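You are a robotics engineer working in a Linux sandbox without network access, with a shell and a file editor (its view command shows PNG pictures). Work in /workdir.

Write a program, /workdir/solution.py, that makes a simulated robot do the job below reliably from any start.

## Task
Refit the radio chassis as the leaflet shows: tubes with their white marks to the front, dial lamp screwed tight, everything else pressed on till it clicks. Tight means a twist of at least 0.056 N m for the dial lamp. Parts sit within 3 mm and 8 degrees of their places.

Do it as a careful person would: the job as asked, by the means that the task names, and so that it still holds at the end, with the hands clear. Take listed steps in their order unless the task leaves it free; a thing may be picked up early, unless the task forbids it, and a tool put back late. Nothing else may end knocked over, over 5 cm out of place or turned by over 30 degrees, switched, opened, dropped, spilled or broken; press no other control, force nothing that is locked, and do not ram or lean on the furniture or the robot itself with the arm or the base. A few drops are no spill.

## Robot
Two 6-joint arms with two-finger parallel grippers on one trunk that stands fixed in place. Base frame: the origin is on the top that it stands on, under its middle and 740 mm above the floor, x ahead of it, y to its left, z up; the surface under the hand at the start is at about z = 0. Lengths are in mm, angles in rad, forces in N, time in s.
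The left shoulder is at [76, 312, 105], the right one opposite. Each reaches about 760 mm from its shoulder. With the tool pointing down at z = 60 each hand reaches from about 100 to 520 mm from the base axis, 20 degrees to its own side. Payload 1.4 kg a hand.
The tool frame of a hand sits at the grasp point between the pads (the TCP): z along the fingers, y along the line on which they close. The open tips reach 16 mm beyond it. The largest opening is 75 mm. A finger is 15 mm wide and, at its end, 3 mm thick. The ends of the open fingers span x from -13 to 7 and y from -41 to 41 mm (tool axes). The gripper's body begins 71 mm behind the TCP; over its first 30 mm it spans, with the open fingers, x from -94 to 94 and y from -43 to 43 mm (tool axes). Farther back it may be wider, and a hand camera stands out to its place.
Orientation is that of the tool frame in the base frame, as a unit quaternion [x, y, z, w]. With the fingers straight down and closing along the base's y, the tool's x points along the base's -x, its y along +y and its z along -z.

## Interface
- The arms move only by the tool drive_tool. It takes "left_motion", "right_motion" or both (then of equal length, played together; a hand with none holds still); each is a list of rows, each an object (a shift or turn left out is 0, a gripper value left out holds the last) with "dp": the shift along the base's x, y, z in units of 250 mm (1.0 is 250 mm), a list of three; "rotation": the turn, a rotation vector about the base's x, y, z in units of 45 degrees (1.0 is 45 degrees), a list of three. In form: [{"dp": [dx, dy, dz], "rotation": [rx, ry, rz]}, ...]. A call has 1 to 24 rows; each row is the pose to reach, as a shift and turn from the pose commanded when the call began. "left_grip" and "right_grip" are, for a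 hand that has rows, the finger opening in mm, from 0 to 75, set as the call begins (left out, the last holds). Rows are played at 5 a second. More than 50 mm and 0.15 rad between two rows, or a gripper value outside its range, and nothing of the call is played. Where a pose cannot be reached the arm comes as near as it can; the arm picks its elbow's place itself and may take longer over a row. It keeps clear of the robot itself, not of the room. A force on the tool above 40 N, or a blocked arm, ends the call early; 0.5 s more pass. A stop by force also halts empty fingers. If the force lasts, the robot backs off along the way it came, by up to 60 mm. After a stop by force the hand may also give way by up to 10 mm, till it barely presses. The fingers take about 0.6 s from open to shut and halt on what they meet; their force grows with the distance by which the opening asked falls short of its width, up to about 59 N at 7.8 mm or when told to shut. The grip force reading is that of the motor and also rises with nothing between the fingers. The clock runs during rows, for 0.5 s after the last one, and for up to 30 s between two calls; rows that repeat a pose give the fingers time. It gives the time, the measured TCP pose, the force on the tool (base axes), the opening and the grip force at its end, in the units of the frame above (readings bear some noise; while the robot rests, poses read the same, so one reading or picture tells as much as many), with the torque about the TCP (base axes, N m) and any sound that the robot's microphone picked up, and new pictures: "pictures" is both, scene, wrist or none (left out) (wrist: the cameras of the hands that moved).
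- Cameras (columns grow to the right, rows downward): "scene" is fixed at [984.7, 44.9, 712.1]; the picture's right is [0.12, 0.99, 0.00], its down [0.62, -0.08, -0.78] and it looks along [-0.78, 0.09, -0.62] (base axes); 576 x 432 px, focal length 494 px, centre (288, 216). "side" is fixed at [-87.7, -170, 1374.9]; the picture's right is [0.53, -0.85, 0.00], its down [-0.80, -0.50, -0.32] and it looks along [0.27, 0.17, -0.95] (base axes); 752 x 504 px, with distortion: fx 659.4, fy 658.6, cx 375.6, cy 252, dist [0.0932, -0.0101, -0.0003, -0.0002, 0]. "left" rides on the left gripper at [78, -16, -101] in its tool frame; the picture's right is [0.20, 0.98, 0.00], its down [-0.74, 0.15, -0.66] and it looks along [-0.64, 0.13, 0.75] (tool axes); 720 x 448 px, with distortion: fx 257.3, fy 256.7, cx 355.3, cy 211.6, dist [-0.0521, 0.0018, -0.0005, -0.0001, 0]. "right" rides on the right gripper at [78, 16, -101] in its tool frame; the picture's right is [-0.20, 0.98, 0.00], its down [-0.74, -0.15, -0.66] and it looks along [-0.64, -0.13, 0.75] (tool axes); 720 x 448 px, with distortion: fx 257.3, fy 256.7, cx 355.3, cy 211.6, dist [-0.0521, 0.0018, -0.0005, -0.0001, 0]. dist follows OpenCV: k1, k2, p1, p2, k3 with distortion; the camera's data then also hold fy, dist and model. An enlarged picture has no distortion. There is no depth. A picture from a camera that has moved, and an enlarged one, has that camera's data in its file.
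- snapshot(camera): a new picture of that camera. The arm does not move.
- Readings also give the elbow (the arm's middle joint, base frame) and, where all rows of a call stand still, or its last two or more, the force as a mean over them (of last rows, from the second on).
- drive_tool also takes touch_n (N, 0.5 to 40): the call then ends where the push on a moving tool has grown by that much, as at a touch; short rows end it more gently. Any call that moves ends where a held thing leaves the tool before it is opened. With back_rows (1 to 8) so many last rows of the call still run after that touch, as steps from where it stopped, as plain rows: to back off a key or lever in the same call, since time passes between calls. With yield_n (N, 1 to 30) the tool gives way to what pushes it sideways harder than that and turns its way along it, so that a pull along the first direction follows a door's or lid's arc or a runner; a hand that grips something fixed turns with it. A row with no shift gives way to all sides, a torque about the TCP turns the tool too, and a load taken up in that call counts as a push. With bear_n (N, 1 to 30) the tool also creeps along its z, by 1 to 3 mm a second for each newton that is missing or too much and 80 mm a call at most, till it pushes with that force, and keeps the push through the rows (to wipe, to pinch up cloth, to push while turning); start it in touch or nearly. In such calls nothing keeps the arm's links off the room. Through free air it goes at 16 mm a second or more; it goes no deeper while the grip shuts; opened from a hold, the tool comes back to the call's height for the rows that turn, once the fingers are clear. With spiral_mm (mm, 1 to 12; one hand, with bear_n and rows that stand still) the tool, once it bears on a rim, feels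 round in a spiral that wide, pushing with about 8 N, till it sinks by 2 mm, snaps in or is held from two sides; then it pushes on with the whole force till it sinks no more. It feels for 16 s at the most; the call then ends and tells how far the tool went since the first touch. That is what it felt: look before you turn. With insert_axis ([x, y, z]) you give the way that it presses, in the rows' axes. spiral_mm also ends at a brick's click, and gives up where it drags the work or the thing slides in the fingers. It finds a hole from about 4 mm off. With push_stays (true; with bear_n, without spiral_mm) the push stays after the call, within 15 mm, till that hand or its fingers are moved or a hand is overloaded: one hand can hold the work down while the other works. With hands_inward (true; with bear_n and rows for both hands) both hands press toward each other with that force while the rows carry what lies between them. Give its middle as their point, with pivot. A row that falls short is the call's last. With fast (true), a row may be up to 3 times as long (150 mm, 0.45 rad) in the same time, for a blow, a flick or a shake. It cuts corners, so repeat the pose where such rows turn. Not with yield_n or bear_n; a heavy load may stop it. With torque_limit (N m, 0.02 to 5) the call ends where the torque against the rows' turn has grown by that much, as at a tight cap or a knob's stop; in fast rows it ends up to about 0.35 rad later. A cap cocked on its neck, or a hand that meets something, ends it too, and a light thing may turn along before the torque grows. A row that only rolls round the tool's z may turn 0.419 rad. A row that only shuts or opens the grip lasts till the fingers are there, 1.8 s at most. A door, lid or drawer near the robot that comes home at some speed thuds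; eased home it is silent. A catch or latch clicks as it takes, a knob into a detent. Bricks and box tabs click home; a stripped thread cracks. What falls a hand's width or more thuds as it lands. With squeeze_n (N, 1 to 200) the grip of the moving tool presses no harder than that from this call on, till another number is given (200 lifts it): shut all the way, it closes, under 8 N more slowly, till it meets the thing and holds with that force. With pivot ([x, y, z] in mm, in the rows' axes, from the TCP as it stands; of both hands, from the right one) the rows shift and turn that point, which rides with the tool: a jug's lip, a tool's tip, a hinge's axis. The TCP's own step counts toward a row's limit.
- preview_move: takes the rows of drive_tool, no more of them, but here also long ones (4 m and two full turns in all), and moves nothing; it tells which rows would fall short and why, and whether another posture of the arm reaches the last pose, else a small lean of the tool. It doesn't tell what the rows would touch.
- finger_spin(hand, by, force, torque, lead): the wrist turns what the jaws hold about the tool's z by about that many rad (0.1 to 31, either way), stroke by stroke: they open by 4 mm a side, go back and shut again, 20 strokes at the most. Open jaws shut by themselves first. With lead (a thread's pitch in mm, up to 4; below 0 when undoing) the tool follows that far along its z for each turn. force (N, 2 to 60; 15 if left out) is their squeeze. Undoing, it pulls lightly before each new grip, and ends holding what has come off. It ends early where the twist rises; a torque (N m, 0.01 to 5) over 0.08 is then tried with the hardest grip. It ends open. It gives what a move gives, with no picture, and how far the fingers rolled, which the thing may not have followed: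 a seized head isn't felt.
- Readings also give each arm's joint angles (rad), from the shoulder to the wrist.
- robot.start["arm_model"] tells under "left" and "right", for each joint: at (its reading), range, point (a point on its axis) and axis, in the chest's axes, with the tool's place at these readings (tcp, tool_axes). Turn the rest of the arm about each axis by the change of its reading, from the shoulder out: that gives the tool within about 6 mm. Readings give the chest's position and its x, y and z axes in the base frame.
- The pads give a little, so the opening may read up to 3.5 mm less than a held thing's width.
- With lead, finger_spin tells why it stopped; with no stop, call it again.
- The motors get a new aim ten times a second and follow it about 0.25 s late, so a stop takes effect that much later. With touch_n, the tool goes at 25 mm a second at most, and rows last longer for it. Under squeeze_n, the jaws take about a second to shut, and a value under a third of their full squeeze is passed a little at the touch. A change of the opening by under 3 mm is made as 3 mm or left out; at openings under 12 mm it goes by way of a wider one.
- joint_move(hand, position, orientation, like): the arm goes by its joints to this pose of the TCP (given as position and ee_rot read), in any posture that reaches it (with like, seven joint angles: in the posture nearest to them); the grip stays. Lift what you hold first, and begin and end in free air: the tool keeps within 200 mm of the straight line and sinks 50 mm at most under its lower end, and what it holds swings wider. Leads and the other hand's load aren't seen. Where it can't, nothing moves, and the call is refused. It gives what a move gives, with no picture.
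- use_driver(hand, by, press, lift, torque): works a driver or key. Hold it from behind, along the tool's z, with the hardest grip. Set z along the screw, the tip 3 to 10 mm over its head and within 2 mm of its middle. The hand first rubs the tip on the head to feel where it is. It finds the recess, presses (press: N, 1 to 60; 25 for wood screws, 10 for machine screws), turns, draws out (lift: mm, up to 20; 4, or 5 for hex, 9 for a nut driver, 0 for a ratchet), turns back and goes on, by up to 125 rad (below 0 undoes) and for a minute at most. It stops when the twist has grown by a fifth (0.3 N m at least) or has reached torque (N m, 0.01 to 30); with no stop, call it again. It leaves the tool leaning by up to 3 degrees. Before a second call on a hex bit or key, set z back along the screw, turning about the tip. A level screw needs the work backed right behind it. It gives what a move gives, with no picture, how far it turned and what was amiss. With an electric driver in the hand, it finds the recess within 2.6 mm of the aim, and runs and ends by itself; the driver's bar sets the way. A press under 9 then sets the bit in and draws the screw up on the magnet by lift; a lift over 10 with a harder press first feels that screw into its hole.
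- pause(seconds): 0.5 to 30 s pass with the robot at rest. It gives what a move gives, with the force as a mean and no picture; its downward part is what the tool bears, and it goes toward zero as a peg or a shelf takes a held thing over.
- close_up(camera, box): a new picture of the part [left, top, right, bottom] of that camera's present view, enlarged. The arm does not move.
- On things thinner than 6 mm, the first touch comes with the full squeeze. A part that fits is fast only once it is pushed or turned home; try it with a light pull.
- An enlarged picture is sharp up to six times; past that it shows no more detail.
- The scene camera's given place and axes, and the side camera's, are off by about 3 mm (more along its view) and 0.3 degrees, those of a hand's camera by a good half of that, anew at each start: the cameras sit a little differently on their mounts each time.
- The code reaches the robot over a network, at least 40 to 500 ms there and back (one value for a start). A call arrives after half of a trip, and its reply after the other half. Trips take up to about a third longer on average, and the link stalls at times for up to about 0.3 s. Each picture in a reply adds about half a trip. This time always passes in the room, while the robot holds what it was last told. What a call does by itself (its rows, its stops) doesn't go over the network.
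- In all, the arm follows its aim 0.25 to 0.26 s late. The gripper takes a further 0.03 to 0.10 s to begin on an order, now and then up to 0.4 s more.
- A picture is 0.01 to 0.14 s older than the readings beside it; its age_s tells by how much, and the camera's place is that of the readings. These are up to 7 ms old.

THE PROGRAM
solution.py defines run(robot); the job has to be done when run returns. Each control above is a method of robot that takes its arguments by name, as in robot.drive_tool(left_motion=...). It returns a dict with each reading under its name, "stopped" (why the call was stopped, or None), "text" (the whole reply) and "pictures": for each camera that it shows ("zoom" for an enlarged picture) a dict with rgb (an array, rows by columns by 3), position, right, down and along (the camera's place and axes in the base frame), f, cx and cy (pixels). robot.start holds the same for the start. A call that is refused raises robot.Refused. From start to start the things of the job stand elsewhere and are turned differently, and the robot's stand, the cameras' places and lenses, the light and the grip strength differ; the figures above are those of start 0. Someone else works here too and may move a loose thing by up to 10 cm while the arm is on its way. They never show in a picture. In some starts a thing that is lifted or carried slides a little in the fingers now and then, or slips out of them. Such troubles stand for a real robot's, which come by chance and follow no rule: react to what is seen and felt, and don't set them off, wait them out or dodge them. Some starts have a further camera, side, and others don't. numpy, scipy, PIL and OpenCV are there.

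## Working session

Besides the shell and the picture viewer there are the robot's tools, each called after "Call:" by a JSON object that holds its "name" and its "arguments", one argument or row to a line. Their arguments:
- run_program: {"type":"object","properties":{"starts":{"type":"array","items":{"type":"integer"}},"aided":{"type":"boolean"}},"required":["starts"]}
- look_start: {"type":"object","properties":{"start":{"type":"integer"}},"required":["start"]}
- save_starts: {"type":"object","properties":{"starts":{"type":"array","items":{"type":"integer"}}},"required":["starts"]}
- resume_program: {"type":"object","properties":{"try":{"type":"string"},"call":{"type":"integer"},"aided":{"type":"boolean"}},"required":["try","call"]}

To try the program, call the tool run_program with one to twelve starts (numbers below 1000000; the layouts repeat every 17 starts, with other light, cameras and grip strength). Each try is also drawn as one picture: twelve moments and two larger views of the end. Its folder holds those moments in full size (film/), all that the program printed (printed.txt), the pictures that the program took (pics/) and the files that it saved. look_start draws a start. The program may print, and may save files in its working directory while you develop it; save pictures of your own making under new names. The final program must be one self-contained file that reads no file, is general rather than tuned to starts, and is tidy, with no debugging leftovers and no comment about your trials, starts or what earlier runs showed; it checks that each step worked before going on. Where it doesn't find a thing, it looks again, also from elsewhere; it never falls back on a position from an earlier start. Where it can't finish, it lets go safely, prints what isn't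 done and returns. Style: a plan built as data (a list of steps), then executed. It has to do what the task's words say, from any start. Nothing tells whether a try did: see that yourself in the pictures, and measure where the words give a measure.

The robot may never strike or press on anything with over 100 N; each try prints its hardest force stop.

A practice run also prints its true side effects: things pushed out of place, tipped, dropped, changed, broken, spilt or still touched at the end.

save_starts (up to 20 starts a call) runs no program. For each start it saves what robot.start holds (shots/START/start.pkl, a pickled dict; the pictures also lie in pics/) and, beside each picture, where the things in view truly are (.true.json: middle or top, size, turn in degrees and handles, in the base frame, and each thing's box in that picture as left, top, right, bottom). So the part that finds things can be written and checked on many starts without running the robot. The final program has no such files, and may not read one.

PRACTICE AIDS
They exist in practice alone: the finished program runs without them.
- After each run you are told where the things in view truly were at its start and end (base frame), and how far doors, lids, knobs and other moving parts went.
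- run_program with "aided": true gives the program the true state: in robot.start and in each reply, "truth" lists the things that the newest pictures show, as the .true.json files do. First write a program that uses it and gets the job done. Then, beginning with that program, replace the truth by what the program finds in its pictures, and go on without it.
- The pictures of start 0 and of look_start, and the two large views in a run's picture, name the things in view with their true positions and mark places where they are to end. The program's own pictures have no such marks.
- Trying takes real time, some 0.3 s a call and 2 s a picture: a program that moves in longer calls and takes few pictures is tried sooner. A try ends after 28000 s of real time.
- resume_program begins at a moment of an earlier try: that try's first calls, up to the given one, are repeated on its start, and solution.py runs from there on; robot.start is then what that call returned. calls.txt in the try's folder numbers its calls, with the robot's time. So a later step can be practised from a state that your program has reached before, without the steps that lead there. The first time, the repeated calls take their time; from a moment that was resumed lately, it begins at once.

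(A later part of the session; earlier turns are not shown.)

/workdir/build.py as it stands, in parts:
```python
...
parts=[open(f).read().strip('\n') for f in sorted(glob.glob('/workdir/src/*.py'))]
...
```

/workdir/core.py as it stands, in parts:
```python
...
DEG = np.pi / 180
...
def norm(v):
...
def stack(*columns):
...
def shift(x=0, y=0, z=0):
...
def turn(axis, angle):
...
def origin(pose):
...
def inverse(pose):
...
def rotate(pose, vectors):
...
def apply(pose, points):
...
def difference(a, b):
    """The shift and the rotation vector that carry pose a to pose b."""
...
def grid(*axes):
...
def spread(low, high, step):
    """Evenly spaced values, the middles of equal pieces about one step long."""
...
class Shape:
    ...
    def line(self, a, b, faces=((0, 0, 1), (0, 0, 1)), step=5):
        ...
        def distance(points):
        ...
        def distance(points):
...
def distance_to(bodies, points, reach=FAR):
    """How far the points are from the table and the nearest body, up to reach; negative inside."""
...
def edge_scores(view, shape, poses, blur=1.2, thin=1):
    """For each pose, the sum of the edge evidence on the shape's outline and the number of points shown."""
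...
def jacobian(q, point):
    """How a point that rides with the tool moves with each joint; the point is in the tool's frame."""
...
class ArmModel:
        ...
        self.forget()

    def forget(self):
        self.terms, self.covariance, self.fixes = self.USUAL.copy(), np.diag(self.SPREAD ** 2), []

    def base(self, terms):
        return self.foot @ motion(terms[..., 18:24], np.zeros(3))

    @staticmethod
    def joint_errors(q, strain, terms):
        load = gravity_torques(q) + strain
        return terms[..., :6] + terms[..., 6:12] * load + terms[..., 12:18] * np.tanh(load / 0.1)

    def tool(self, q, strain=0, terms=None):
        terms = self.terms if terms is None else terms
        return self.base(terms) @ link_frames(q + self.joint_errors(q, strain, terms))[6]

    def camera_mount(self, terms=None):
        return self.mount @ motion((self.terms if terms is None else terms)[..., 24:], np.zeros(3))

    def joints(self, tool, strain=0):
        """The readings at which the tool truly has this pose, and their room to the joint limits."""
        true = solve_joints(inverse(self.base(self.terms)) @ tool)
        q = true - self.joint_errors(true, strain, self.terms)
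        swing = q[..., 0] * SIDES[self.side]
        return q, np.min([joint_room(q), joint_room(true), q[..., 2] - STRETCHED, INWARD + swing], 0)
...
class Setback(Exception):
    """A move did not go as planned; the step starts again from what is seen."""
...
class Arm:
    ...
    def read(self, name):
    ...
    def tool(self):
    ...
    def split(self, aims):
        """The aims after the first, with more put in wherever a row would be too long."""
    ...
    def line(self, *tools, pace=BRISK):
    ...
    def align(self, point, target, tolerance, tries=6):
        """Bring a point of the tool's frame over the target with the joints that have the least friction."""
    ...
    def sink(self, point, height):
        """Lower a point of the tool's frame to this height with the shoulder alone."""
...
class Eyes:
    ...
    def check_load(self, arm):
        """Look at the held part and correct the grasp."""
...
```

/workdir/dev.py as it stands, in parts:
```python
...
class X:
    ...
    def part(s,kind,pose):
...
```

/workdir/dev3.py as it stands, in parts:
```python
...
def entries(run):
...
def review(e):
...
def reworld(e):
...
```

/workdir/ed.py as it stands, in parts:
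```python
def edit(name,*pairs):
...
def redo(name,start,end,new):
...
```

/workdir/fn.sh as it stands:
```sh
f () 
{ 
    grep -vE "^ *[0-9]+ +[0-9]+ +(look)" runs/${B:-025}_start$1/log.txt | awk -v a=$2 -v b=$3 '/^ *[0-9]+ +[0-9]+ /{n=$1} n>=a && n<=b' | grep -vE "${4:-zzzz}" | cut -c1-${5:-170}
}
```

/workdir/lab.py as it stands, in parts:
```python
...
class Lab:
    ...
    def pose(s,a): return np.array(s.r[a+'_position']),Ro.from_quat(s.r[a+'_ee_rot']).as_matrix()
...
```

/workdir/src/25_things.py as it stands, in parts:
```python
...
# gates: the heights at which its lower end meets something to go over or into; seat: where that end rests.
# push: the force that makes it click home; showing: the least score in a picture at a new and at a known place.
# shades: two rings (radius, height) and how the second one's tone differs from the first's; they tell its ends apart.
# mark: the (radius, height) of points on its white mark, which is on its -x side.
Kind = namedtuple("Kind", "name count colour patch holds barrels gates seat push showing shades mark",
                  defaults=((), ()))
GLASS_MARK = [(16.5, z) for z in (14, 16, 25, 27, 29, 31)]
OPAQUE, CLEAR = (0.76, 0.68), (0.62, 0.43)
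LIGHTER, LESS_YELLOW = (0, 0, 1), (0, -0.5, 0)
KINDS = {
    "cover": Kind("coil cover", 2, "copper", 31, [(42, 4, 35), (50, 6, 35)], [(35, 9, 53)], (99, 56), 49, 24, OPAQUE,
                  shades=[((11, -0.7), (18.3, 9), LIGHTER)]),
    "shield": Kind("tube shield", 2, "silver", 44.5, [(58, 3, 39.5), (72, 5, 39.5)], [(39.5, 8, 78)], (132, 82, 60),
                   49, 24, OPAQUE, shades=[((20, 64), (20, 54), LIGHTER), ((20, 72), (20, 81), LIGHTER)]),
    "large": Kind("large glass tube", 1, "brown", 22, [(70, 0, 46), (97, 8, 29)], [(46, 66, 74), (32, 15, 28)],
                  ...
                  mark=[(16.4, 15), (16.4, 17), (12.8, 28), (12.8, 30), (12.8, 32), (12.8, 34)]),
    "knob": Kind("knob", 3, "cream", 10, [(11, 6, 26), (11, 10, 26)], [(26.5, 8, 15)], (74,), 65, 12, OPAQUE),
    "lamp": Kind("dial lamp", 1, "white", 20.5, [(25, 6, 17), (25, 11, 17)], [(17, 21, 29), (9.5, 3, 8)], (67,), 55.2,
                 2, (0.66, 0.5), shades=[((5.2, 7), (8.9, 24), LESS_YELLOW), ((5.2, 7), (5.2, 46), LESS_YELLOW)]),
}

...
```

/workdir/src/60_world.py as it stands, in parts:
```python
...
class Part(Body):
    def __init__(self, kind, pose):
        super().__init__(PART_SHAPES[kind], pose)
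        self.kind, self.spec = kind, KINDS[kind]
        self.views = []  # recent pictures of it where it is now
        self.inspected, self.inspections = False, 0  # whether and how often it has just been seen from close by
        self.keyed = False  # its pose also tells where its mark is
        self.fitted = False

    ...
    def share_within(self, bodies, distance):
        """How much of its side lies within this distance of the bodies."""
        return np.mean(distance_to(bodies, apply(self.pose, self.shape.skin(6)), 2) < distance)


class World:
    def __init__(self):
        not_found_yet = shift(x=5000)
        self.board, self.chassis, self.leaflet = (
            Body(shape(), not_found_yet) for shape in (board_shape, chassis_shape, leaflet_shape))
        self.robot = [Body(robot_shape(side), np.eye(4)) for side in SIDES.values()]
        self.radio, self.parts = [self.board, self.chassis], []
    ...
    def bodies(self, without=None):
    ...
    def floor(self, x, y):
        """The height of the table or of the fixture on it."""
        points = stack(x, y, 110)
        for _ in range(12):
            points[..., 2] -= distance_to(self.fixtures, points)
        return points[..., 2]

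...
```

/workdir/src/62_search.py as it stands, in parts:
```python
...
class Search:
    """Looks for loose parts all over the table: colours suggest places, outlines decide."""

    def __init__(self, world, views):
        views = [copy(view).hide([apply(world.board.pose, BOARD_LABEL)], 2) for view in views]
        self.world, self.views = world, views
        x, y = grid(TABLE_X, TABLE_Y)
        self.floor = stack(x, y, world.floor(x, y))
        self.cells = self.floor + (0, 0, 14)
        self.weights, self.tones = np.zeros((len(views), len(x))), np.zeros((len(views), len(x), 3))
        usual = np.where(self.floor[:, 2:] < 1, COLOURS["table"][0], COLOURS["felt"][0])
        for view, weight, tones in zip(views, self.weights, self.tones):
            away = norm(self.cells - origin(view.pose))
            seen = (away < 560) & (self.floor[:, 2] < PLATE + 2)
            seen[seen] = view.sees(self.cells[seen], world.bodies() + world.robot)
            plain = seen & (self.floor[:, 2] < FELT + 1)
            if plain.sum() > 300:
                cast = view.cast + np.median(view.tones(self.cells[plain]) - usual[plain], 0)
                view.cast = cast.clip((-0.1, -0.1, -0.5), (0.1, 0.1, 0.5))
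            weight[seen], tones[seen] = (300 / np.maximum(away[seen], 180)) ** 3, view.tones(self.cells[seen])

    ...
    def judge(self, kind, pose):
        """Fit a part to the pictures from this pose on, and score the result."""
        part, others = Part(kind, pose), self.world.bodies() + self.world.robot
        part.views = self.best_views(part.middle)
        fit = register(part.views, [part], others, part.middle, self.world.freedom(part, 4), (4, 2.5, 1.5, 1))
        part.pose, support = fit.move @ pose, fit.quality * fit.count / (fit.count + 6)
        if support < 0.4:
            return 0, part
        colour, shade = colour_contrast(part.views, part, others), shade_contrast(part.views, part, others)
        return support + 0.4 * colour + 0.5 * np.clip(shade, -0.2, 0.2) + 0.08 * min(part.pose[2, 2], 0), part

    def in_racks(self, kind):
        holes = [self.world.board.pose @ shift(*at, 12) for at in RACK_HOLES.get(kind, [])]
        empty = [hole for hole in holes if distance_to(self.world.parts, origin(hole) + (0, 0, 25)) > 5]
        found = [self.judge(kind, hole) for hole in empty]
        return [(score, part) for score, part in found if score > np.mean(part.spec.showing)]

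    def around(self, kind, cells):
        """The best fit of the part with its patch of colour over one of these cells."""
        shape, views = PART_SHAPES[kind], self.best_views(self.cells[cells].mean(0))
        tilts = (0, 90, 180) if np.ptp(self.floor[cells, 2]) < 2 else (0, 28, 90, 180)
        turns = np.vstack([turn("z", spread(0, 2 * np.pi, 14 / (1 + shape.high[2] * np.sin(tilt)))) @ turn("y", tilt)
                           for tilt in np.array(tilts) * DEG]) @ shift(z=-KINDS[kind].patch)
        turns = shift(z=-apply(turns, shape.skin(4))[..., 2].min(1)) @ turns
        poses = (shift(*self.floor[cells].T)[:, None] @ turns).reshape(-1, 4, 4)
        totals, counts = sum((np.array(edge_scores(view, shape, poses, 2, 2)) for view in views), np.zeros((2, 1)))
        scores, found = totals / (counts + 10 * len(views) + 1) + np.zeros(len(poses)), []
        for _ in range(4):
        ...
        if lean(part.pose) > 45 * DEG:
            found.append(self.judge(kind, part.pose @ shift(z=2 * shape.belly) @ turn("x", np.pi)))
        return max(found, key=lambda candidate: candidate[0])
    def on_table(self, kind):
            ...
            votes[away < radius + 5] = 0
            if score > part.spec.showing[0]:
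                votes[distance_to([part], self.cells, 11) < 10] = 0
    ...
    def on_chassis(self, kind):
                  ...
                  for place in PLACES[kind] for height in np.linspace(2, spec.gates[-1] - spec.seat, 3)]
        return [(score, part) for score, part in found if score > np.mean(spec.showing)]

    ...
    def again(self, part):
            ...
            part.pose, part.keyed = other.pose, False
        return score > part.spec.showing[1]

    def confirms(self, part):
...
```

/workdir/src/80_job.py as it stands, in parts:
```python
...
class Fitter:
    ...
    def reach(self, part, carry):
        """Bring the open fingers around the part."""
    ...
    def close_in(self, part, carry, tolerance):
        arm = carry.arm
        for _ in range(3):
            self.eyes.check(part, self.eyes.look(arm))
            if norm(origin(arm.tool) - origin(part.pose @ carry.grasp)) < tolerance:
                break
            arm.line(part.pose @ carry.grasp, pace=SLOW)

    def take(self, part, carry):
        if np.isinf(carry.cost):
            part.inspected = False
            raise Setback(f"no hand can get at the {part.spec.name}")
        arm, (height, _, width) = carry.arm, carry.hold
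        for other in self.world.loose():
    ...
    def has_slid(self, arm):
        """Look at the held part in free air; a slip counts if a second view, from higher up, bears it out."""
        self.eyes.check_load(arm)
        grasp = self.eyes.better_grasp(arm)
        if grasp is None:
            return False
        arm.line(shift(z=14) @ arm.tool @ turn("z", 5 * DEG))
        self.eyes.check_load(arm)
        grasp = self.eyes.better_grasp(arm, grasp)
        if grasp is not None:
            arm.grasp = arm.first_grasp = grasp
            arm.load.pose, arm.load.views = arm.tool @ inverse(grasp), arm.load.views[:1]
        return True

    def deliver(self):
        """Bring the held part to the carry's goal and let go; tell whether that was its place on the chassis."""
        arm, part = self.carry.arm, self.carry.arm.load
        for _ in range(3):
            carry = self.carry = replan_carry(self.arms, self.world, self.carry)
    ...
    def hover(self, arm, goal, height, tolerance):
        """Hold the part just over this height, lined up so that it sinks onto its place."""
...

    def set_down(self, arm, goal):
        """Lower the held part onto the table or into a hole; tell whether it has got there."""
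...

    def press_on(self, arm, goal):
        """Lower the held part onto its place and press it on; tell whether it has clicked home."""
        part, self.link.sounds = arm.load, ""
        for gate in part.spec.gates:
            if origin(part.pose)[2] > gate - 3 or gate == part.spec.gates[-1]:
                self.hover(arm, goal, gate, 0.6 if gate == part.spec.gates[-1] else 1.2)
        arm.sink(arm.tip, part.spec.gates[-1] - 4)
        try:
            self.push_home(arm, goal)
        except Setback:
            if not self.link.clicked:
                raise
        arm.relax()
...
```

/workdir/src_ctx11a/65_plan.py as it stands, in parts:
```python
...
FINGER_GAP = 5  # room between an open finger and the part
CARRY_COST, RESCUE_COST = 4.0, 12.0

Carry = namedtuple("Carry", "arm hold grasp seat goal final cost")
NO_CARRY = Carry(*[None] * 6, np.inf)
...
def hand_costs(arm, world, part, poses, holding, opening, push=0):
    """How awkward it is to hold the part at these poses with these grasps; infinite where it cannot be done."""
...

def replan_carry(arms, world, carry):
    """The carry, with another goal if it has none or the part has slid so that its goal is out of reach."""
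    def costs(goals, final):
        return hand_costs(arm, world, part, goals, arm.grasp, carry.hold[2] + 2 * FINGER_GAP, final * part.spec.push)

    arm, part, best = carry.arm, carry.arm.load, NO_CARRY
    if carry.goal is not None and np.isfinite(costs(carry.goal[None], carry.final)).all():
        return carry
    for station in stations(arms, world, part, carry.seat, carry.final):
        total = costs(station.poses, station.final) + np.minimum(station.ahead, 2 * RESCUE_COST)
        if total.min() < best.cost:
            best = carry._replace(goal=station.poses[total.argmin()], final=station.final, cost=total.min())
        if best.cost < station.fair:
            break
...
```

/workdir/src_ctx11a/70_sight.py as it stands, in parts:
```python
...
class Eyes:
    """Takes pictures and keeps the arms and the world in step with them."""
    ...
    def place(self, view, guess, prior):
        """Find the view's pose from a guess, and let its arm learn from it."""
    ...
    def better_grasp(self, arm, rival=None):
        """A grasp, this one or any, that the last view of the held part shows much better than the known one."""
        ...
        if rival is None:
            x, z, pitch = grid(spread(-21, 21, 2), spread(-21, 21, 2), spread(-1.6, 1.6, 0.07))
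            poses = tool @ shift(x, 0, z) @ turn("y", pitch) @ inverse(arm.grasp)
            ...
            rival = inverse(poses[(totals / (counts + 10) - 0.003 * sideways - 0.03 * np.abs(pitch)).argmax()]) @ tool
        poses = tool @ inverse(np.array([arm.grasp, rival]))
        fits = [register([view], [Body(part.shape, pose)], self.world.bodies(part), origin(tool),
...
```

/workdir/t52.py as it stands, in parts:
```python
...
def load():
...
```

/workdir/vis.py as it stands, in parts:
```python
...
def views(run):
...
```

```bash
cd /workdir && export B=029; . ./fn.sh; f 2015 690 748 'zzz' 150 | head -70; cat t98.py
```

```text
 690 1457       fit shield q0.09 n148 [0. 0. 0.] [0. 0. 0.] T[ -2.   7. -37.] z46 tilt 4 yaw 151.0
 696 1465     hover 3.0 [21.6 -0.8 41. ] [-8.8  3.  10.6] miss 5.8 T[ -2.   5. -39.] z46 tilt 3 yaw 160.0
 698 1470     press 2 [  6.3 -22.3  39.8] [-10.9   2.    3. ] F [ 2.1  0.2 11.8] w 37.5 T[  3.  14. -35.] z48 tilt 12 yaw 152.0
 700 1472       fit shield q0.20 n146 [0. 0. 0.] [0. 0. 0.] T[  4.  14. -35.] z48 tilt 12 yaw 153.0
 702 1475       fit shield q0.28 n146 [0. 0. 0.] [0. 0. 0.] T[  5.  15. -35.] z48 tilt 14 yaw 152.0
 707 1482     hover 3.0 [18.4 -2.6 40.1] [-8.4  3.6 10.6] miss 4.8 T[  0.  15. -36.] z48 tilt 12 yaw 160.0
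 709 1487    [drive_tool] the left forearm leant on something, up to 9 N
 709 1487     press 2 [ -0.3 -21.9  37. ] [-10.2   3.8   2.7] F [-0.5 -0.2 10.1] w 37.5 T[  4.  23. -33.] z48 tilt 25 yaw 151.0
 711 1488       fit shield q0.18 n144 [0. 0. 0.] [0. 0. 0.] T[  5.  22. -31.] z49 tilt 26 yaw 151.0
 713 1491       fit shield q0.20 n148 [0. 0. 0.] [0. 0. 0.] T[  7.  24. -31.] z48 tilt 28 yaw 151.0
 719 1499     hover 3.0 [16.8 -1.6 36.9] [-7.5  3.   9.2] miss 5.4 T[  2.  24. -31.] z50 tilt 28 yaw 158.0
 721 1504    [drive_tool] the left forearm leant on something, up to 7 N
 721 1504     press 2 [ -7.1 -13.6  24.2] [-5.9  4.3  1.2] F [0.  0.8 8.5] w 37.8 T[  8.  34. -23.] z45 tilt 46 yaw 145.0
 723 1506       fit shield q0.14 n146 [0. 0. 0.] [0. 0. 0.] T[  7.  33. -24.] z45 tilt 46 yaw 145.0
 725 1508       fit shield q0.14 n148 [0. 0. 0.] [0. 0. 0.] T[  9.  34. -21.] z44 tilt 49 yaw 146.0
 725 1508       slid? [-3.3  0.5 -2.3] [ 0.1 14.6  0. ] T[  9.  34. -21.] z44 tilt 49 yaw 146.0
 727 1511       fit shield q0.14 n148 [0. 0. 0.] [0. 0. 0.] T[ 13.  33. -20.] z58 tilt 51 yaw 148.0
 727 1511       SLID [-3.3  0.4 -2.5] [ 0.1 14.5  0. ] T[ 13.  33. -20.] z58 tilt 51 yaw 148.0
 729 1514       fit shield q0.44 n130 [0.1 0.5 0.2] [ 0.2 -0.1  0. ] T[  7.  24. -12.] z44 tilt 67 yaw 134.0
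 730 1516     hover 3.0 [ 4.4 -0.6 11.7] [-0.4 -1.6  0. ] miss 1.4 T[  7.  23. -11.] z45 tilt 67 yaw 136.0
 732 1520     press 2 [-1.4  0.9  0.6] [0.3 1.2 0.2] F [ 2.6 -0.1  1.6] w 37.8 T[  7.  24. -10.] z35 tilt 68 yaw 130.0
 734 1522       fit shield q0.39 n130 [-0.7 -1.7 -0.2] [-1.   0.3  0.1] T[  8.  26. -10.] z35 tilt 68 yaw 130.0
 735 1524     grip 60 -> 59.7 
 736 1526   plan shield@[169. 140.  44.] lean 0  left  h58 pitch   20 -> SEAT [411. 121.  49.] lean 0 cost 0.8  q [-63. -22.  45. -35. -16. -63.] | [-
 741 1539   again False [0.0, 0.0, 0.0, 0.0, 0.0, 0.0] shield@[170. 146.  45.] lean 0 turned 0 T[  5.  28. -25.] z20 tilt 90 yaw 71.0
 741 1539   found shield@[175. 174.  21.] lean 90 T[-0.  1. -1.] z20 tilt 90 yaw 71.0 2s
 741 1539   plan shield@[175. 174.  21.] lean 90  left  h58 pitch   50 -> SEAT [411. 121.  49.] lean 0 cost 4.7  q [-80.  24.  28. -19. -17.  23.] | [
 748 1565   again True [1.06, 1.06, 0.99, 0.0, 0.0, 0.99] shield@[175. 174.  20.] lean 89 turned 1 T[-0.  1. -0.] z20 tilt 90 yaw 71.0
 748 1565   plan shield@[175. 174.  20.] lean 89 insp left  h58 pitch   50 -> SEAT [411. 121.  49.] lean 0 cost 4.4  q [-79.  23.  29. -20. -17.  23.]
 748 1565 TAKE real 3025 cpu 232
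"crops around the part nearest a point / the load"
from dev4 import *
import sys
run,kind=sys.argv[1:3]; ns=[int(a) for a in sys.argv[3:]]
E=entries('runs/'+run); ims=[]
for n in ns:
    e=min(E,key=lambda e:abs(e['n']-n)); v=review(e); w=reworld(e)
    p=w.parts[e['load']] if e['load'] is not None else min((p for p,f in zip(w.parts,e['fitted']) if p.kind==kind and not f),key=lambda p:norm(p.middle-origin(e['tool'])))
    k=2; im=draw(v,[p],w.bodies(),k); a=crop(im,v,p.middle,180,k); cv2.putText(a,str(e['n']),(5,20),0,.7,(0,255,255),2); ims.append(a)
while len(ims)%4: ims.append(ims[0]*0)
cv2.imwrite('v/a.png',np.vstack([np.hstack(ims[i:i+4]) for i in range(0,len(ims),4)]))
```

```bash
cd /workdir && export B=029; . ./fn.sh; f 2015 672 690 'zzz' 170; python3 t98.py 029_start2015 shield 681 683 686 690; sed -n '/def entries/,/^def mont/p' dev3.py | head -60
```

```text
 676 1430   again True [1.02, 1.02, 0.9, 0.0, 0.0, 0.9] shield@[147.  40.  21.] lean 89 turned 1 T[-0.  1. -1.] z20 tilt 90 yaw -68.0
 676 1430   plan shield@[147.  40.  21.] lean 89 insp left  h58 pitch  -50 -> rest [170. 140.   0.] lean 0 cost 5.6  q [-76. -25.  63. -81.  -3.  -9.] | [ -4. -14.  66. -
 676 1430 TAKE real 2787 cpu 224
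 679 1438       fit shield q0.74 n131 [-0.4  0.5  0.1] [-0.2 -0.1 -0.3] T[ 0. -0. -1.] z20 tilt 90 yaw -68.0
 681 1441       fit shield q0.77 n116 [0.8 0.5 0.1] [-0.  -0.   0.6] T[-0. -0. -1.] z20 tilt 90 yaw -68.0
 682 1443     grip 0 -> 38.1 200
 683 1443       fit shield q0.78 n74 [-1.2 -0.8 -0. ] [ 0.   0.  -0.1] T[ 1.  0. -1.] z20 tilt 90 yaw -68.0
 684 1446 DELIVER real 2806 cpu 224
 687 1453       fit shield q0.12 n75 [0. 0. 0.] [0. 0. 0.] T[ -1.   1. -38.] z59 tilt 10 yaw 149.0
 690 1457       fit shield q0.09 n148 [0. 0. 0.] [0. 0. 0.] T[ -2.   7. -37.] z46 tilt 4 yaw 151.0
def entries(run):
    out=[]
    with open(run+'/views.pkl','rb') as f:
        while True:
            try: out.append(pickle.load(f))
            except EOFError: return out
def review(e):
    v=View({**e['pic'],'rgb':cv2.imdecode(e['pic']['rgb'],1)},e['pose']); v.hide([apply(e['tool'],h) for h in hand_hulls(e['opening'])],3); return v
def reworld(e):
    w=mkworld(e['board'],e['chassis'],e['leaflet']); w.parts=[Part(k,p) for k,p in e['parts']]; return w
def survey_world(S):
    E=entries('runs/012_start%d'%S); w=reworld(E[-1]); lf=[t for e in E for t in e['truth'] if 'leaflet' in t['name']]
    if lf: w.leaflet.pose=flat_pose(lf[0],-96)
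    w.parts=[]; return [review(e) for e in E],w
def start_no(): return int(os.getcwd().split('start')[-1])
def draw(view,bodies,others=(),k=1,col=(0,255,0),im=None):
    if im is None: im=cv2.resize(view.rgb[...,::-1],None,fx=k,fy=k,interpolation=cv2.INTER_CUBIC)
    for b in bodies:
        P,T,f=b.shape.edges(origin(inverse(b.pose)@view.pose)); P=apply(b.pose,P[f]); P=P[view.sees(P,[*bodies,*others])]
        for u in view.project(P): cv2.circle(im,tuple(((u+.5)*k*16-8).astype(int)),14,col,-1,cv2.LINE_AA,4)
    return im
def crop(im,view,pt,half,k=1):
    u=(view.project(np.array(pt,float))+.5)*k
    return cv2.warpAffine(im,np.array([[1,0,half-u[0]],[0,1,half-u[1]]],float),(2*half,2*half))
from mont import mont
def aided_job(robot):
    link=DevLink(robot); w=truth_world(layout_truth(start_no()%17)); job=Job(link,w); job.eyes=DevEyes(link,w); return job
SURVEY={'left':[(0,100,49),(0,-20,49),(20,330,30),(-20,300,30),(-190,150,0),(170,200,0)],'right':[(0,-100,49),(0,-150,30),(0,-320,9),(-170,-300,0),(170,-330,0),(-190,-80,0),(170,-60,0)]}
def survey(job,sides=('left','right')):
    eyes=[]
    for arm in job.arms:
        if arm.side not in sides: continue
        for t in SURVEY[arm.side]:
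            t=apply(job.world.board.pose,np.array(t,float)); v=job.view_of(arm,t,290,eyes)
            if v is None: print('no viewpoint',arm.side,t)
            else: eyes.append(origin(v.pose))
    job.unseen=[]
import sys,traceback
def truth_of(job,part):
    T=[t for t in job.link.readings.get('truth',[]) if part.kind in t['name']]
    return min(T,key=lambda t:norm(np.array(t['centre'])-part.middle)) if T else None
def report(job,arm,part,goal,tag):
    d=difference(goal,part.pose); t=truth_of(job,part)
    print('  %d %-8s'%(job.link.n,tag),d[:3].round(1),(d[3:]/DEG).round(1),'F',arm.read('ft_force'),'w',arm.opening,'| truth-est',t and ((np.array(t['centre'])-part.middle).round(1),t['centre'][2],t['tilt'],t['yaw']))
def _refit(s,part,views,prior,about=None):
    b=part.pose.copy(); f=Eyes.refit(s,part,views,prior,about); d=difference(b,part.pose)
    print('      fit',part.kind,'q%.2f n%d'%(f.quality,f.count),d[:3].round(1),(d[3:]/DEG).round(1)); return f
DevEyes.refit=_refit
def logged(f):
    def run(robot):
        out=sys.stdout; sys.stdout=open('log.txt','w',buffering=1); job=aided_job(robot); t0=time.process_time()
        try: f(job)
        except Exception: traceback.print_exc(file=sys.stdout); print(traceback.format_exc()[-120:],file=out)
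        finally: pickle.dump(job.link.log,open('log.pkl','wb')); print('cpu',time.process_time()-t0); sys.stdout=out
    return run
def choose(job,kind,at):
    seat=job.world.chassis.pose@shift(*at,KINDS[kind].seat)
    opts=[(plan_carry(job.arms,job.world,p,seat),p) for p in job.world.parts if p.kind==kind and not p.fitted]
    c,p=min(opts,key=lambda o:o[0].cost if o[0] else 1e9); print('PLAN',kind,at,describe(c,p)); return c,p
def zoom(job,arm,name):
```

View /workdir/v/a.png

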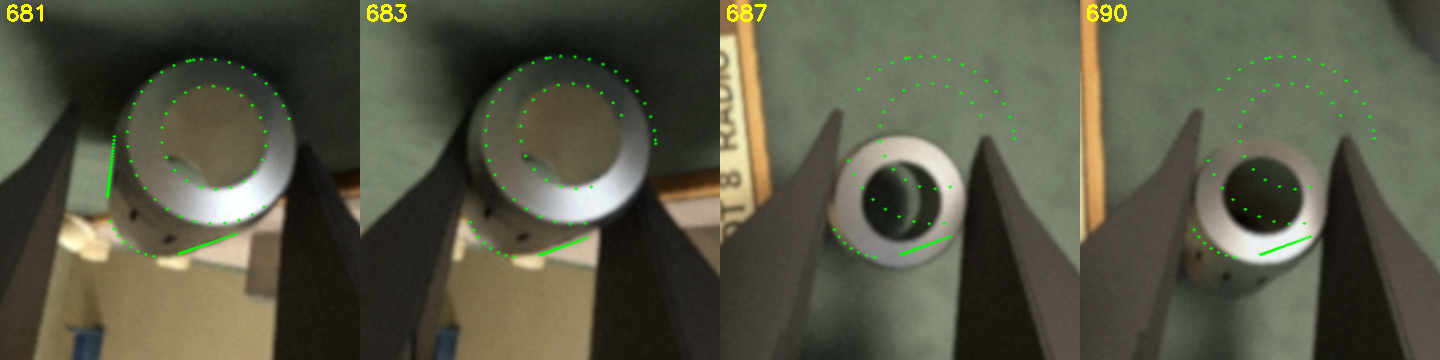

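```bash
cd /workdir && cat > p1.py <<'E'
from ed import *
edit('25_things.py',
"""# push: the force that makes it click home; showing: the least score in a picture at a new and at a known place.
""","""# push: the force that makes it click home.
# showing: the least score in a picture at any place, at a likely one, and at the one where it was.
""",
"OPAQUE, CLEAR = (0.76, 0.68), (0.62, 0.43)","OPAQUE, CLEAR = (0.76, 0.72, 0.68), (0.62, 0.52, 0.43)",
"""    "knob": Kind("knob", 3, "cream", 10, [(11, 6, 26), (11, 10, 26)], [(26.5, 8, 15)], (74,), 65, 12, OPAQUE),
""","",
"""                 2, (0.66, 0.5), shades=[((5.2, 7), (8.9, 24), LESS_YELLOW), ((5.2, 7), (5.2, 46), LESS_YELLOW)]),
""","""                 2, (0.78, 0.58, 0.5), [((5.2, 7), (8.9, 24), LESS_YELLOW), ((5.2, 7), (5.2, 46), LESS_YELLOW)]),
    "knob": Kind("knob", 3, "cream", 10, [(11, 6, 26), (11, 10, 26)], [(26.5, 8, 15)], (74,), 65, 12, OPAQUE),
""")
edit('60_world.py',
"""        return np.mean(distance_to(bodies, apply(self.pose, self.shape.skin(6)), 2) < distance)
""","""        return np.mean(distance_to(bodies, apply(self.pose, self.shape.skin(6)), 2) < distance)

    def unrest(self, bodies):
        \"\"\"By how much a lying part misses resting evenly on the bodies.\"\"\"
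        skin = self.shape.skin(3)
        gaps, lower = distance_to(bodies, apply(self.pose, skin), 8), skin[:, 2] < self.shape.belly
        a, b = gaps[lower].min(), gaps[~lower].min()
        return (abs(self.pose[2, 2]) < 0.5) * min(abs(a - b) + max(abs(a + b) / 2 - 2, 0), 6)
""")
edit('62_search.py',
"""        return support + 0.4 * colour + 0.5 * np.clip(shade, -0.2, 0.2) + 0.08 * min(part.pose[2, 2], 0), part
""","""        unlikely = 0.03 * part.unrest(self.world.bodies()) - 0.08 * min(part.pose[2, 2], 0)
        return support + 0.4 * colour + 0.5 * np.clip(shade, -0.2, 0.2) - unlikely, part
""",
"if score > np.mean(part.spec.showing)]","if score > part.spec.showing[1]]",
"if score > np.mean(spec.showing)]","if score > spec.showing[1]]",
"return score > part.spec.showing[1]\n","return score > part.spec.showing[2]\n",
"if score > part.spec.showing[0]:","if score > part.spec.showing[0] + self.caution:",
"def __init__(self, world, views):","def __init__(self, world, views, caution=0):",
"self.world, self.views = world, views","self.world, self.views, self.caution = world, views, caution")
edit('75_scout.py',
"""        for _ in range(12):
            search = Search(self.world, views)
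""","""        for caution in np.linspace(0.08, -0.04, 12).clip(0):
            search = Search(self.world, views, caution)
""")
redo('70_sight.py',"            x, z, pitch = grid(spread(-21, 21, 2)","        poses = tool @ inverse(np.array([arm.grasp, rival]))",
"""            x, z = grid(*[spread(-90, 90, 2)] * 2)
            held = part.shape.distance(apply(arm.grasp, stack(-x, 0, 5 - z)), 12) < 9
            slides, pitch = stack(x[held], 0, z[held]), spread(-1.6, 1.6, 0.07)[:, None]
            poses = (tool @ turn("y", pitch) @ shift(*slides.T) @ inverse(arm.grasp)).reshape(-1, 4, 4)
            totals, counts = edge_scores(view, part.shape, poses, 2, 2)
            unlikely = 0.003 * norm(rotate(tool, slides)[:, :2]) + 0.03 * np.abs(pitch)
            rival = inverse(poses[(totals / (counts + 10) - unlikely.ravel()).argmax()]) @ tool
""")
E
python3 p1.py && python3 build.py && awk 'length>120' src/*.py; cat > t103.py <<'E'
"slides found in logged in-hand views"
from dev4 import *
import glob
class A: pass
for run in sys.argv[1:]:
    E=entries('runs/'+run); n=0; t0=time.process_time()
    for k,e in enumerate(E[:-1]):
        if e['load'] is None: continue
        w=reworld(e); v=review(e); p=w.parts[e['load']]
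        if p.kind not in('shield','cover','large','small','black','lamp','knob') or e['opening']<3.5: continue
        L=[l for l in open('runs/'+run+'/log.txt') if l.split()[:1]==[str(e['n'])] and ' fit ' in l]
        a=A(); a.load=p; a.tool=e['tool']; a.grasp=inverse(p.pose)@a.tool; p.views=[v]; n+=1
        ey=Eyes(None,w); g=ey.better_grasp(a)
        if g is not None:
            q=Part(p.kind,a.tool@inverse(g)); print(run[-7:],e['n'],p.kind,'moved',(q.middle-p.middle).round(),'turn %.0f'%(norm(difference(p.pose,q.pose)[3:])/DEG),L[0].split('fit')[1].split('[')[0] if L else '',L[0].split(' T')[-1].strip() if L else '')
    print(run,n,'%.1fs each'%((time.process_time()-t0)/max(n,1)),flush=True)
E
(timeout 570 python3 t103.py 029_start2015 029_start2007 029_start2020 > x1.txt &  timeout 570 python3 t103.py 029_start2017 029_start2018 029_start2009 > x2.txt; wait); cat x1.txt x2.txt | cut -c1-150
```

```text
art2015 322 small moved [ -1.   2. -18.] turn 2  small q0.52 n102  [ 0. -1. -2.] z106 tilt 1 yaw 1.0
art2015 687 shield moved [  0.   2. -37.] turn 6  shield q0.12 n75  [ -1.   1. -38.] z59 tilt 10 yaw 149.0
art2015 690 shield moved [ -1.   6. -35.] turn 6  shield q0.09 n148  [ -2.   7. -37.] z46 tilt 4 yaw 151.0
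art2015 700 shield moved [  3.  14. -35.] turn 22  shield q0.20 n146  [  4.  14. -35.] z48 tilt 12 yaw 153.0
art2015 702 shield moved [  5.  15. -34.] turn 22  shield q0.28 n146  [  5.  15. -35.] z48 tilt 14 yaw 152.0
art2015 711 shield moved [  4.  21. -33.] turn 34  shield q0.18 n144  [  5.  22. -31.] z49 tilt 26 yaw 151.0
art2015 713 shield moved [  6.  23. -32.] turn 34  shield q0.20 n148  [  7.  24. -31.] z48 tilt 28 yaw 151.0
art2015 723 shield moved [  7.  33. -24.] turn 54  shield q0.14 n146  [  7.  33. -24.] z45 tilt 46 yaw 145.0
art2015 725 shield moved [  9.  34. -22.] turn 54  shield q0.14 n148  [  9.  34. -21.] z44 tilt 49 yaw 146.0
art2015 727 shield moved [ 13.  37. -12.] turn 57  shield q0.14 n148  [ 13.  33. -20.] z58 tilt 51 yaw 148.0
029_start2015 77 1.4s each
art2007 383 cover moved [ -2.   0. -20.] turn 45  cover q0.18 n101  [ -3.   1. -25.] z44 tilt 55 yaw 42.0
art2007 385 cover moved [ -2.   0. -20.] turn 45  cover q0.18 n202  [ -3.   0. -24.] z58 tilt 55 yaw 38.0
029_start2007 62 1.3s each
029_start2020 60 1.3s each
art2017 601 shield moved [19. -1.  4.] turn 20  shield q0.32 n155  [21. -2.  2.] z63 tilt 19 yaw 261.0
art2017 603 shield moved [18. -2.  4.] turn 19  shield q0.30 n156  [21. -4.  2.] z72 tilt 20 yaw 257.0
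029_start2017 65 1.3s each
029_start2018 62 1.3s each
art2009 511 cover moved [ 1. -4.  1.] turn 6  cover q0.36 n92  [ 1. -5. -2.] z133 tilt 162 yaw 51.0
art2009 513 cover moved [  3. -11.   5.] turn 9  cover q0.37 n92  [ 1. -5. -2.] z148 tilt 161 yaw 49.0
art2009 532 cover moved [ 1. -5.  1.] turn 2  cover q0.47 n92  [ 3. -6. -1.] z133 tilt 158 yaw 59.0
art2009 534 cover moved [ 1. -4.  1.] turn 3  cover q0.42 n90  [ 3. -6. -1.] z137 tilt 157 yaw 59.0
art2009 538 cover moved [ 1. -5.  1.] turn 6  cover q0.35 n90  [ 3. -6. -1.] z133 tilt 156 yaw 59.0
029_start2009 59 1.4s each
```

```bash
cd /workdir && export B=029; . ./fn.sh; f 2015 320 326 zzz 150; cat > t103.py <<'E'
"slides found in logged in-hand views"
from dev4 import *
import glob
class A: pass
R=[]; old=core.register
def reg(*a,**k): R.append(old(*a,**k)); return R[-1]
core.register=reg
for run in sys.argv[1:]:
    E=entries('runs/'+run); n=0; t0=time.process_time(); LL=open('runs/'+run+'/log.txt').read().split('\n')
    for k,e in enumerate(E[:-1]):
        if e['load'] is None: continue
        w=reworld(e); v=review(e); p=w.parts[e['load']]
        if e['opening']<3.5: continue
        L=[l for l in LL if l.split()[:1]==[str(e['n'])] and ' fit ' in l]
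        nx=[l for l in LL if l.split()[:1]==[str(e['n']-2)] and ' press ' in l]
        if nx: continue
        a=A(); a.load=p; a.tool=e['tool']; a.grasp=inverse(p.pose)@a.tool; p.views=[v]; n+=1
        ey=Eyes(None,w); g=ey.better_grasp(a); kn,ot=(f.quality*f.count/(f.count+10) for f in R[-2:])
        if g is not None or kn<.33:
            q=Part(p.kind,a.tool@inverse(g if g is not None else a.grasp)); print(run[-7:],e['n'],p.kind,'%.2f>%.2f n%d'%(kn,ot,R[-2].count),'moved',(q.middle-p.middle).round(),'turn %.0f'%(norm(difference(p.pose,q.pose)[3:])/DEG),L[0].split(' T')[-1].strip() if L else '',flush=True)
E
A=$(cd runs; ls -d 029_* 026_* 022_* | tr '\n' ' '); set -- $A; H1=""; H2=""; i=0; for r in $A; do i=$((i+1)); if [ $((i%2)) = 0 ]; then H1="$H1 $r"; else H2="$H2 $r"; fi; done; (python3 t103.py $H1 > x1.txt 2>&1 &  python3 t103.py $H2 > x2.txt 2>&1 &) ; sleep 5; echo started
```

```text
 322  676       fit small q0.52 n102 [-0.4  0.6  1.4] [0.8 0.3 0. ] T[ 0. -1. -2.] z106 tilt 1 yaw 1.0
 323  678     hover 60.5 [ 1.1 -0.  18.3] [ 1.3  0.2 -0.2] miss 0.6 T[-0. -1. -3.] z106 tilt 1 yaw 1.0
 325  681     press 6 [0.1 0.7 9.7] [ 1.  -0.2 -0.3] F [ 3.5 -0.7  8.9] w 27.0 T[ 0. -0. -2.] z98 tilt 1 yaw 1.0
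 326  683     press 12 [0.  0.4 7.6] [ 1.  -0.1 -0.3] F [ 1.6 -1.3 12.5] w 27.0 T[ 0. -0. -2.] z96 tilt 1 yaw 1.0
started
```

```bash
cd /workdir && cat > p2.py <<'E'
from ed import *
edit('65_plan.py',
"""        total = costs(station.poses, station.final) + np.minimum(station.ahead, 2 * RESCUE_COST)
        if total.min() < best.cost:
            best = carry._replace(goal=station.poses[total.argmin()], final=station.final, cost=total.min())
""","""        for drop in (0,) if station.final else DROPS:
            goals = shift(z=drop) @ station.poses
            total = costs(goals, station.final) + np.minimum(station.ahead, 2 * RESCUE_COST) + CARRY_COST * drop
            if total.min() < best.cost:
                best = carry._replace(goal=goals[total.argmin()], final=station.final, cost=total.min())
""",
"CARRY_COST, RESCUE_COST = 4.0, 12.0\n","CARRY_COST, RESCUE_COST = 4.0, 12.0\nDROPS = (0, 8, 16)  # how far above a rest a part may be let go that sits badly in the fingers\n")
edit('60_world.py',
"""        self.kind, self.spec = kind, KINDS[kind]
""","""        self.kind, self.spec = kind, KINDS[kind]
        self.end_for_end = shift(z=2 * self.shape.belly) @ turn("x", np.pi)
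""")
edit('62_search.py',"part.pose @ shift(z=2 * shape.belly) @ turn(\"x\", np.pi)","part.pose @ part.end_for_end")
edit('80_job.py',
"""        part, self.link.sounds = arm.load, ""
        for gate in part.spec.gates:
            if origin(part.pose)[2] > gate - 3 or gate == part.spec.gates[-1]:
                self.hover(arm, goal, gate, 0.6 if gate == part.spec.gates[-1] else 1.2)
        arm.sink(arm.tip, part.spec.gates[-1] - 4)
""","""        part, self.link.sounds = arm.load, ""
        *upper, lowest = part.spec.gates
        for gate in upper:
            if origin(part.pose)[2] > gate - 3:
                self.hover(arm, goal, gate, 1.2)
                if gate == upper[0]:
                    self.slip_over(arm, gate)
        self.hover(arm, goal, lowest, 0.6)
        arm.sink(arm.tip, lowest - 4)
""",
"""    def press_on(self, arm, goal):
""","""    @staticmethod
    def slip_over(arm, top):
        \"\"\"Lower a can gently over the top of what it is to cover; it fails to go if it is held the wrong way up.\"\"\"
        arm.sink(arm.tip, top - 15)
        if origin(arm.load.pose)[2] > top - 6:
            arm.grasp = arm.first_grasp = arm.load.end_for_end @ arm.grasp
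            raise Setback(f"the {arm.load.spec.name} does not go over its place")

    def press_on(self, arm, goal):
""")
E
python3 p2.py && python3 build.py && awk 'length>120' src/*.py; export B=029; . ./fn.sh; f 2009 440 600 'fit|press' 150 | head -50; cat x1.txt x2.txt
```

```text
 440  755 DELIVER real 1693 cpu 98
 448  767     hover 99 [ 0.5 -0.8 56.1] [-0.6 -0.3 -0. ] miss 0.9 T[ 1. -1. -2.] z134 tilt 173 yaw 49.0
 456  775     hover 56 [ 1.1  1.8 52.6] [ 5.  -0.5 -0.9] miss 1.4 T[ 0. -0. -2.] z130 tilt 178 yaw 48.0
 463  783     hover 99 [ 0.5 -1.  56.4] [ 0.  -0.4 -0.1] miss 1.1 T[ 1. -1. -2.] z134 tilt 173 yaw 49.0
 471  793     hover 56 [ 1.4  2.7 52.7] [ 5.6  0.2 -1.1] miss 2.3 T[-1. -1. -3.] z130 tilt 178 yaw 48.0
 480  804     hover 99 [-0.3 -0.3 58.2] [-0.4 -0.4  0.2] miss 0.4 T[ 1. -2. -3.] z135 tilt 170 yaw 50.0
 488  812     hover 56 [-0.3  2.3 53.1] [ 6.5  1.3 -1.7] miss 2.3 T[ 2. -3. -2.] z131 tilt 175 yaw 48.0
 496  822     hover 99 [-1.1 -0.4 55.8] [-0.2  0.3  0. ] miss 1.2 T[ 2. -2. -2.] z134 tilt 166 yaw 50.0
 504  831     hover 56 [ 0.2  0.5 54.6] [ 5.  -0.  -1.3] miss 0.5 T[ 2. -4. -2.] z132 tilt 169 yaw 49.0
 511  839       slid? [ 3.7 -0.1 -6. ] [ 0.   6.7 -0. ] T[ 1. -5. -2.] z133 tilt 162 yaw 51.0
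 513  842       SLID [ 4.3 -0.1 -6.6] [-0.   7.4  0. ] T[ 1. -5. -2.] z148 tilt 161 yaw 49.0
 521  851     hover 99 [ 1.6 -0.6 55.3] [-0.1 -0.2 -0.2] miss 1.6 T[ 1. -1. -3.] z132 tilt 169 yaw 50.0
 527  857     hover 56 [ 0.9  0.2 54.9] [ 8.8  2.5 -1.3] miss 0.2 T[ 2. -3. -2.] z132 tilt 172 yaw 52.0
 534  865       slid? [  5.3  -0.2 -10.4] [ 0.   9.8 -0.1] T[ 3. -6. -1.] z137 tilt 157 yaw 59.0
 538  870       slid? [  5.2  -0.2 -10.4] [ 0.1  9.5 -0.1] T[ 3. -6. -1.] z133 tilt 156 yaw 59.0
 542  874       slid? [ 1.7  0.5 -5.9] [-0.   2.6  0. ] T[ 2. -6.  0.] z133 tilt 156 yaw 59.0
 545  878     hover 99 [-1.  -0.4 71.5] [-1.3  4.  -2.7] miss 0.4 T[ 2. -5. -3.] z148 tilt 156 yaw 57.0
 552  886     hover 56 [ 1.1 -0.1 45.6] [ 5.1  0.1 -1. ] miss 0.6 T[  3. -11.   3.] z129 tilt 146 yaw 62.0
 557  892 RECOVER real 2100 cpu 115
 559  895 DELIVER real 2107 cpu 115
 559  895     replanned [ 290. -100.    9.] lean 0 False
 562  902       slid? [  5.3   0.3 -29.3] [ 0.  34.1  0. ] T[-11.   0.   5.] z91 tilt 141 yaw -39.0
 569  909       slid? [  5.3   0.5 -29.5] [-0.  34.2  0.2] T[-12.  -0.   5.] z52 tilt 141 yaw -39.0
 573  914       slid? [  5.3   0.5 -29.6] [-0.  34.3  0.2] T[-12.   1.   5.] z52 tilt 140 yaw -39.0
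 577  918       slid? [  5.3   0.5 -29.4] [-0.  34.2  0.2] T[-11.  -0.   4.] z50 tilt 140 yaw -39.0
 579  920       SLID [  5.6   0.6 -29.9] [-0.1 34.3  0.3] T[-11.  -1.   5.] z66 tilt 140 yaw -40.0
 581  923     hover 12.0 [ 2.8  4.9 48.3] [12.  29.5 -4.4] miss 1.7 T[-1. -1. -2.] z82 tilt 143 yaw -46.0
 583  926    [drive_tool] stopped in row 4 (right hand): the force on the tool passed its limit at 60 N (the readings are from after the stop); the co
 584  926 RECOVER real 2182 cpu 120
 586  929 DELIVER real 2187 cpu 120
 586  929 RECOVER real 2199 cpu 130
 588  941 DELIVER real 2217 cpu 130
 588  941 RECOVER real 2227 cpu 139
 590  952 DELIVER real 2242 cpu 139
 590  952 RECOVER real 2251 cpu 147
 591  962 DELIVER real 2264 cpu 147
 591  962 RECOVER real 2276 cpu 156
 592  972 DELIVER real 2290 cpu 156
 592  972 RECOVER real 2299 cpu 164
 593  980 DELIVER real 2312 cpu 164
 593  980 RECOVER real 2320 cpu 172
 594  989 DELIVER real 2332 cpu 172
 594  989 RECOVER real 2341 cpu 180
 595  998 DELIVER real 2353 cpu 180
Setback in 'put down what is still held': there is no place in reach for the coil cover.
 595  998 RECOVER real 2363 cpu 188
 596 1007 DELIVER real 2377 cpu 189
Setback in 'put down what is still held': there is no place in reach for the coil cover.
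 596 1007 RECOVER real 2386 cpu 197
 597 1017 DELIVER real 2401 cpu 198
start54 228 black 0.35>0.50 n55 moved [  2.   1. -10.] turn 1 [-0. -0. -7.] z116 tilt 1 yaw 4.0
start54 230 black 0.33>0.48 n56 moved [ 2.  0. -9.] turn 1 [-0. -0. -7.] z128 tilt 1 yaw 0.0
```

```bash
cd /workdir && cat > p3.py <<'E'
from ed import *
redo('80_job.py',"        self.eyes.check_load(arm)\n        grasp = self.eyes.better_grasp(arm)\n","    def deliver(self):",
"""        self.eyes.check_load(arm)
        grasp, tool = self.eyes.better_grasp(arm), arm.tool
        if grasp is None:
            return False
        arm.line(shift(z=14) @ tool @ turn("z", 5 * DEG))
        self.eyes.check_load(arm)
        grasp = self.eyes.better_grasp(arm, grasp)
        if grasp is None:
            arm.line(tool)
            self.eyes.check_load(arm)
            return False
        arm.grasp = arm.first_grasp = grasp
        arm.load.pose, arm.load.views = arm.tool @ inverse(grasp), arm.load.views[:1]
        return True

""")
redo('80_job.py',"        for _ in range(3):\n            arm.line(shift(z=height + 6","    def set_down(self, arm, goal):",
"""        for _ in range(3):
            arm.line(shift(z=height + 6 - origin(goal)[2]) @ goal @ arm.grasp)
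            if not self.has_slid(arm):
                path = jacobian(arm.q, arm.tip)[1]
                drift = path / path[2] * (height - origin(arm.load.pose)[2])
                return arm.align(arm.tip, origin(goal) - drift, tolerance)
            if np.isinf(putting_costs(arm, self.world, goal[None], False)).all():
                break
        raise Setback(f"the {arm.load.spec.name} has slid too far in the fingers")

""")
edit('65_plan.py',
'''def replan_carry(arms, world, carry):
    """The carry, with another goal if it has none or the part has slid so that its goal is out of reach."""
    def costs(goals, final):
        return hand_costs(arm, world, part, goals, arm.grasp, carry.hold[2] + 2 * FINGER_GAP, final * part.spec.push)

    arm, part, best = carry.arm, carry.arm.load, NO_CARRY
    if carry.goal is not None and np.isfinite(costs(carry.goal[None], carry.final)).all():
''','''def putting_costs(arm, world, goals, seating):
    """How awkward it is to bring the held part to these poses as it sits in the fingers."""
    opening = arm.opening + 2 + 2 * FINGER_GAP
    return hand_costs(arm, world, arm.load, goals, arm.grasp, opening, seating * arm.load.spec.push)


def replan_carry(arms, world, carry):
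    """The carry, with another goal if it has none or the part has slid so that its goal is out of reach."""
    arm, part, best = carry.arm, carry.arm.load, NO_CARRY
    if carry.goal is not None and np.isfinite(putting_costs(arm, world, carry.goal[None], carry.final)).all():
''',
"""            total = costs(goals, station.final) + np.minimum(station.ahead, 2 * RESCUE_COST) + CARRY_COST * drop
""","""            total = putting_costs(arm, world, goals, station.final)
            total += np.minimum(station.ahead, 2 * RESCUE_COST) + CARRY_COST * drop
""")
E
python3 p3.py && python3 build.py && awk 'length>120' src/*.py; grep -h "grip 0 ->" runs/029_*/log.txt | awk '{print $6, $7}' | sort -n | awk '{k=int($1)" "$2; c[k]++} END{for(k in c) print k, c[k]}' | sort -n | tr '\n' ';'; cat x1.txt x2.txt
```

```text
8 200 1;15 12 65;15 200 14;15 28 22;16 12 11;19 200 1;24 200 23;25 200 12;26 200 10;27 200 30;28 200 1;31 200 1;34 200 38;35 200 15;37 200 6;38 200 32;39 200 5;42 200 11;start54 228 black 0.35>0.50 n55 moved [  2.   1. -10.] turn 1 [-0. -0. -7.] z116 tilt 1 yaw 4.0
start54 230 black 0.33>0.48 n56 moved [ 2.  0. -9.] turn 1 [-0. -0. -7.] z128 tilt 1 yaw 0.0
start58 69 lamp 0.32>0.27 n18 moved [ 0.  0. -0.] turn 0 [-1.  0. -0.] z95 tilt 0 yaw 269.0
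```

```bash
sleep 575; cd /workdir; cat x1.txt x2.txt | cut -c1-130
```

```text
start54 228 black 0.35>0.50 n55 moved [  2.   1. -10.] turn 1 [-0. -0. -7.] z116 tilt 1 yaw 4.0
start54 230 black 0.33>0.48 n56 moved [ 2.  0. -9.] turn 1 [-0. -0. -7.] z128 tilt 1 yaw 0.0
start58 69 lamp 0.32>0.27 n18 moved [ 0.  0. -0.] turn 0 [-1.  0. -0.] z95 tilt 0 yaw 269.0
start63 540 shield 0.20>0.68 n78 moved [ 37. -10.  13.] turn 62 [ 37. -10.  13.] z122 tilt 62 yaw 190.0
start63 543 shield 0.21>0.65 n77 moved [37. -9. 14.] turn 62 [37. -9. 13.] z78 tilt 63 yaw 190.0
start63 633 shield 0.33>0.65 n82 moved [ -0.   0. -12.] turn 13 [ -2.  -0. -12.] z59 tilt 78 yaw 253.0
start63 635 shield 0.32>0.65 n82 moved [ -0.   0. -12.] turn 13 [ -1.   0. -12.] z72 tilt 78 yaw 248.0
tart124 45 lamp 0.32>0.27 n18 moved [ 0. -0.  0.] turn 0 [-1.  1.  0.] z119 tilt 4 yaw 192.0
tart128 68 lamp 0.31>0.30 n17 moved [ 0.  0. -0.] turn 0 [-1.  2.  2.] z118 tilt 1 yaw 241.0
start65 647 shield 0.43>0.60 n58 moved [-5.  1.  2.] turn 5 [-7.  2.  2.] z111 tilt 7 yaw -70.0
start65 649 shield 0.38>0.56 n58 moved [35. -2. 51.] turn 66 [-7.  1.  2.] z125 tilt 7 yaw -73.0
start79 365 small 0.45>0.56 n49 moved [ -5.   1. -37.] turn 2 [-0.  0.  0.] z106 tilt 1 yaw 1.0
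tart126 66 lamp 0.31>0.25 n19 moved [ 0. -0. -0.] turn 0 [-0. -0. -1.] z93 tilt 0 yaw 254.0
tart129 382 small 0.43>0.54 n49 moved [ -2.   1. -38.] turn 2 [-0.  1. -0.] z105 tilt 1 yaw 0.0
```

```bash
sleep 560; cd /workdir; cat x1.txt x2.txt | cut -c1-130 | tail -n +1 | awk '!s[$0]++' | wc -l; pgrep -f t103 | wc -l
```

```text
44
0
```

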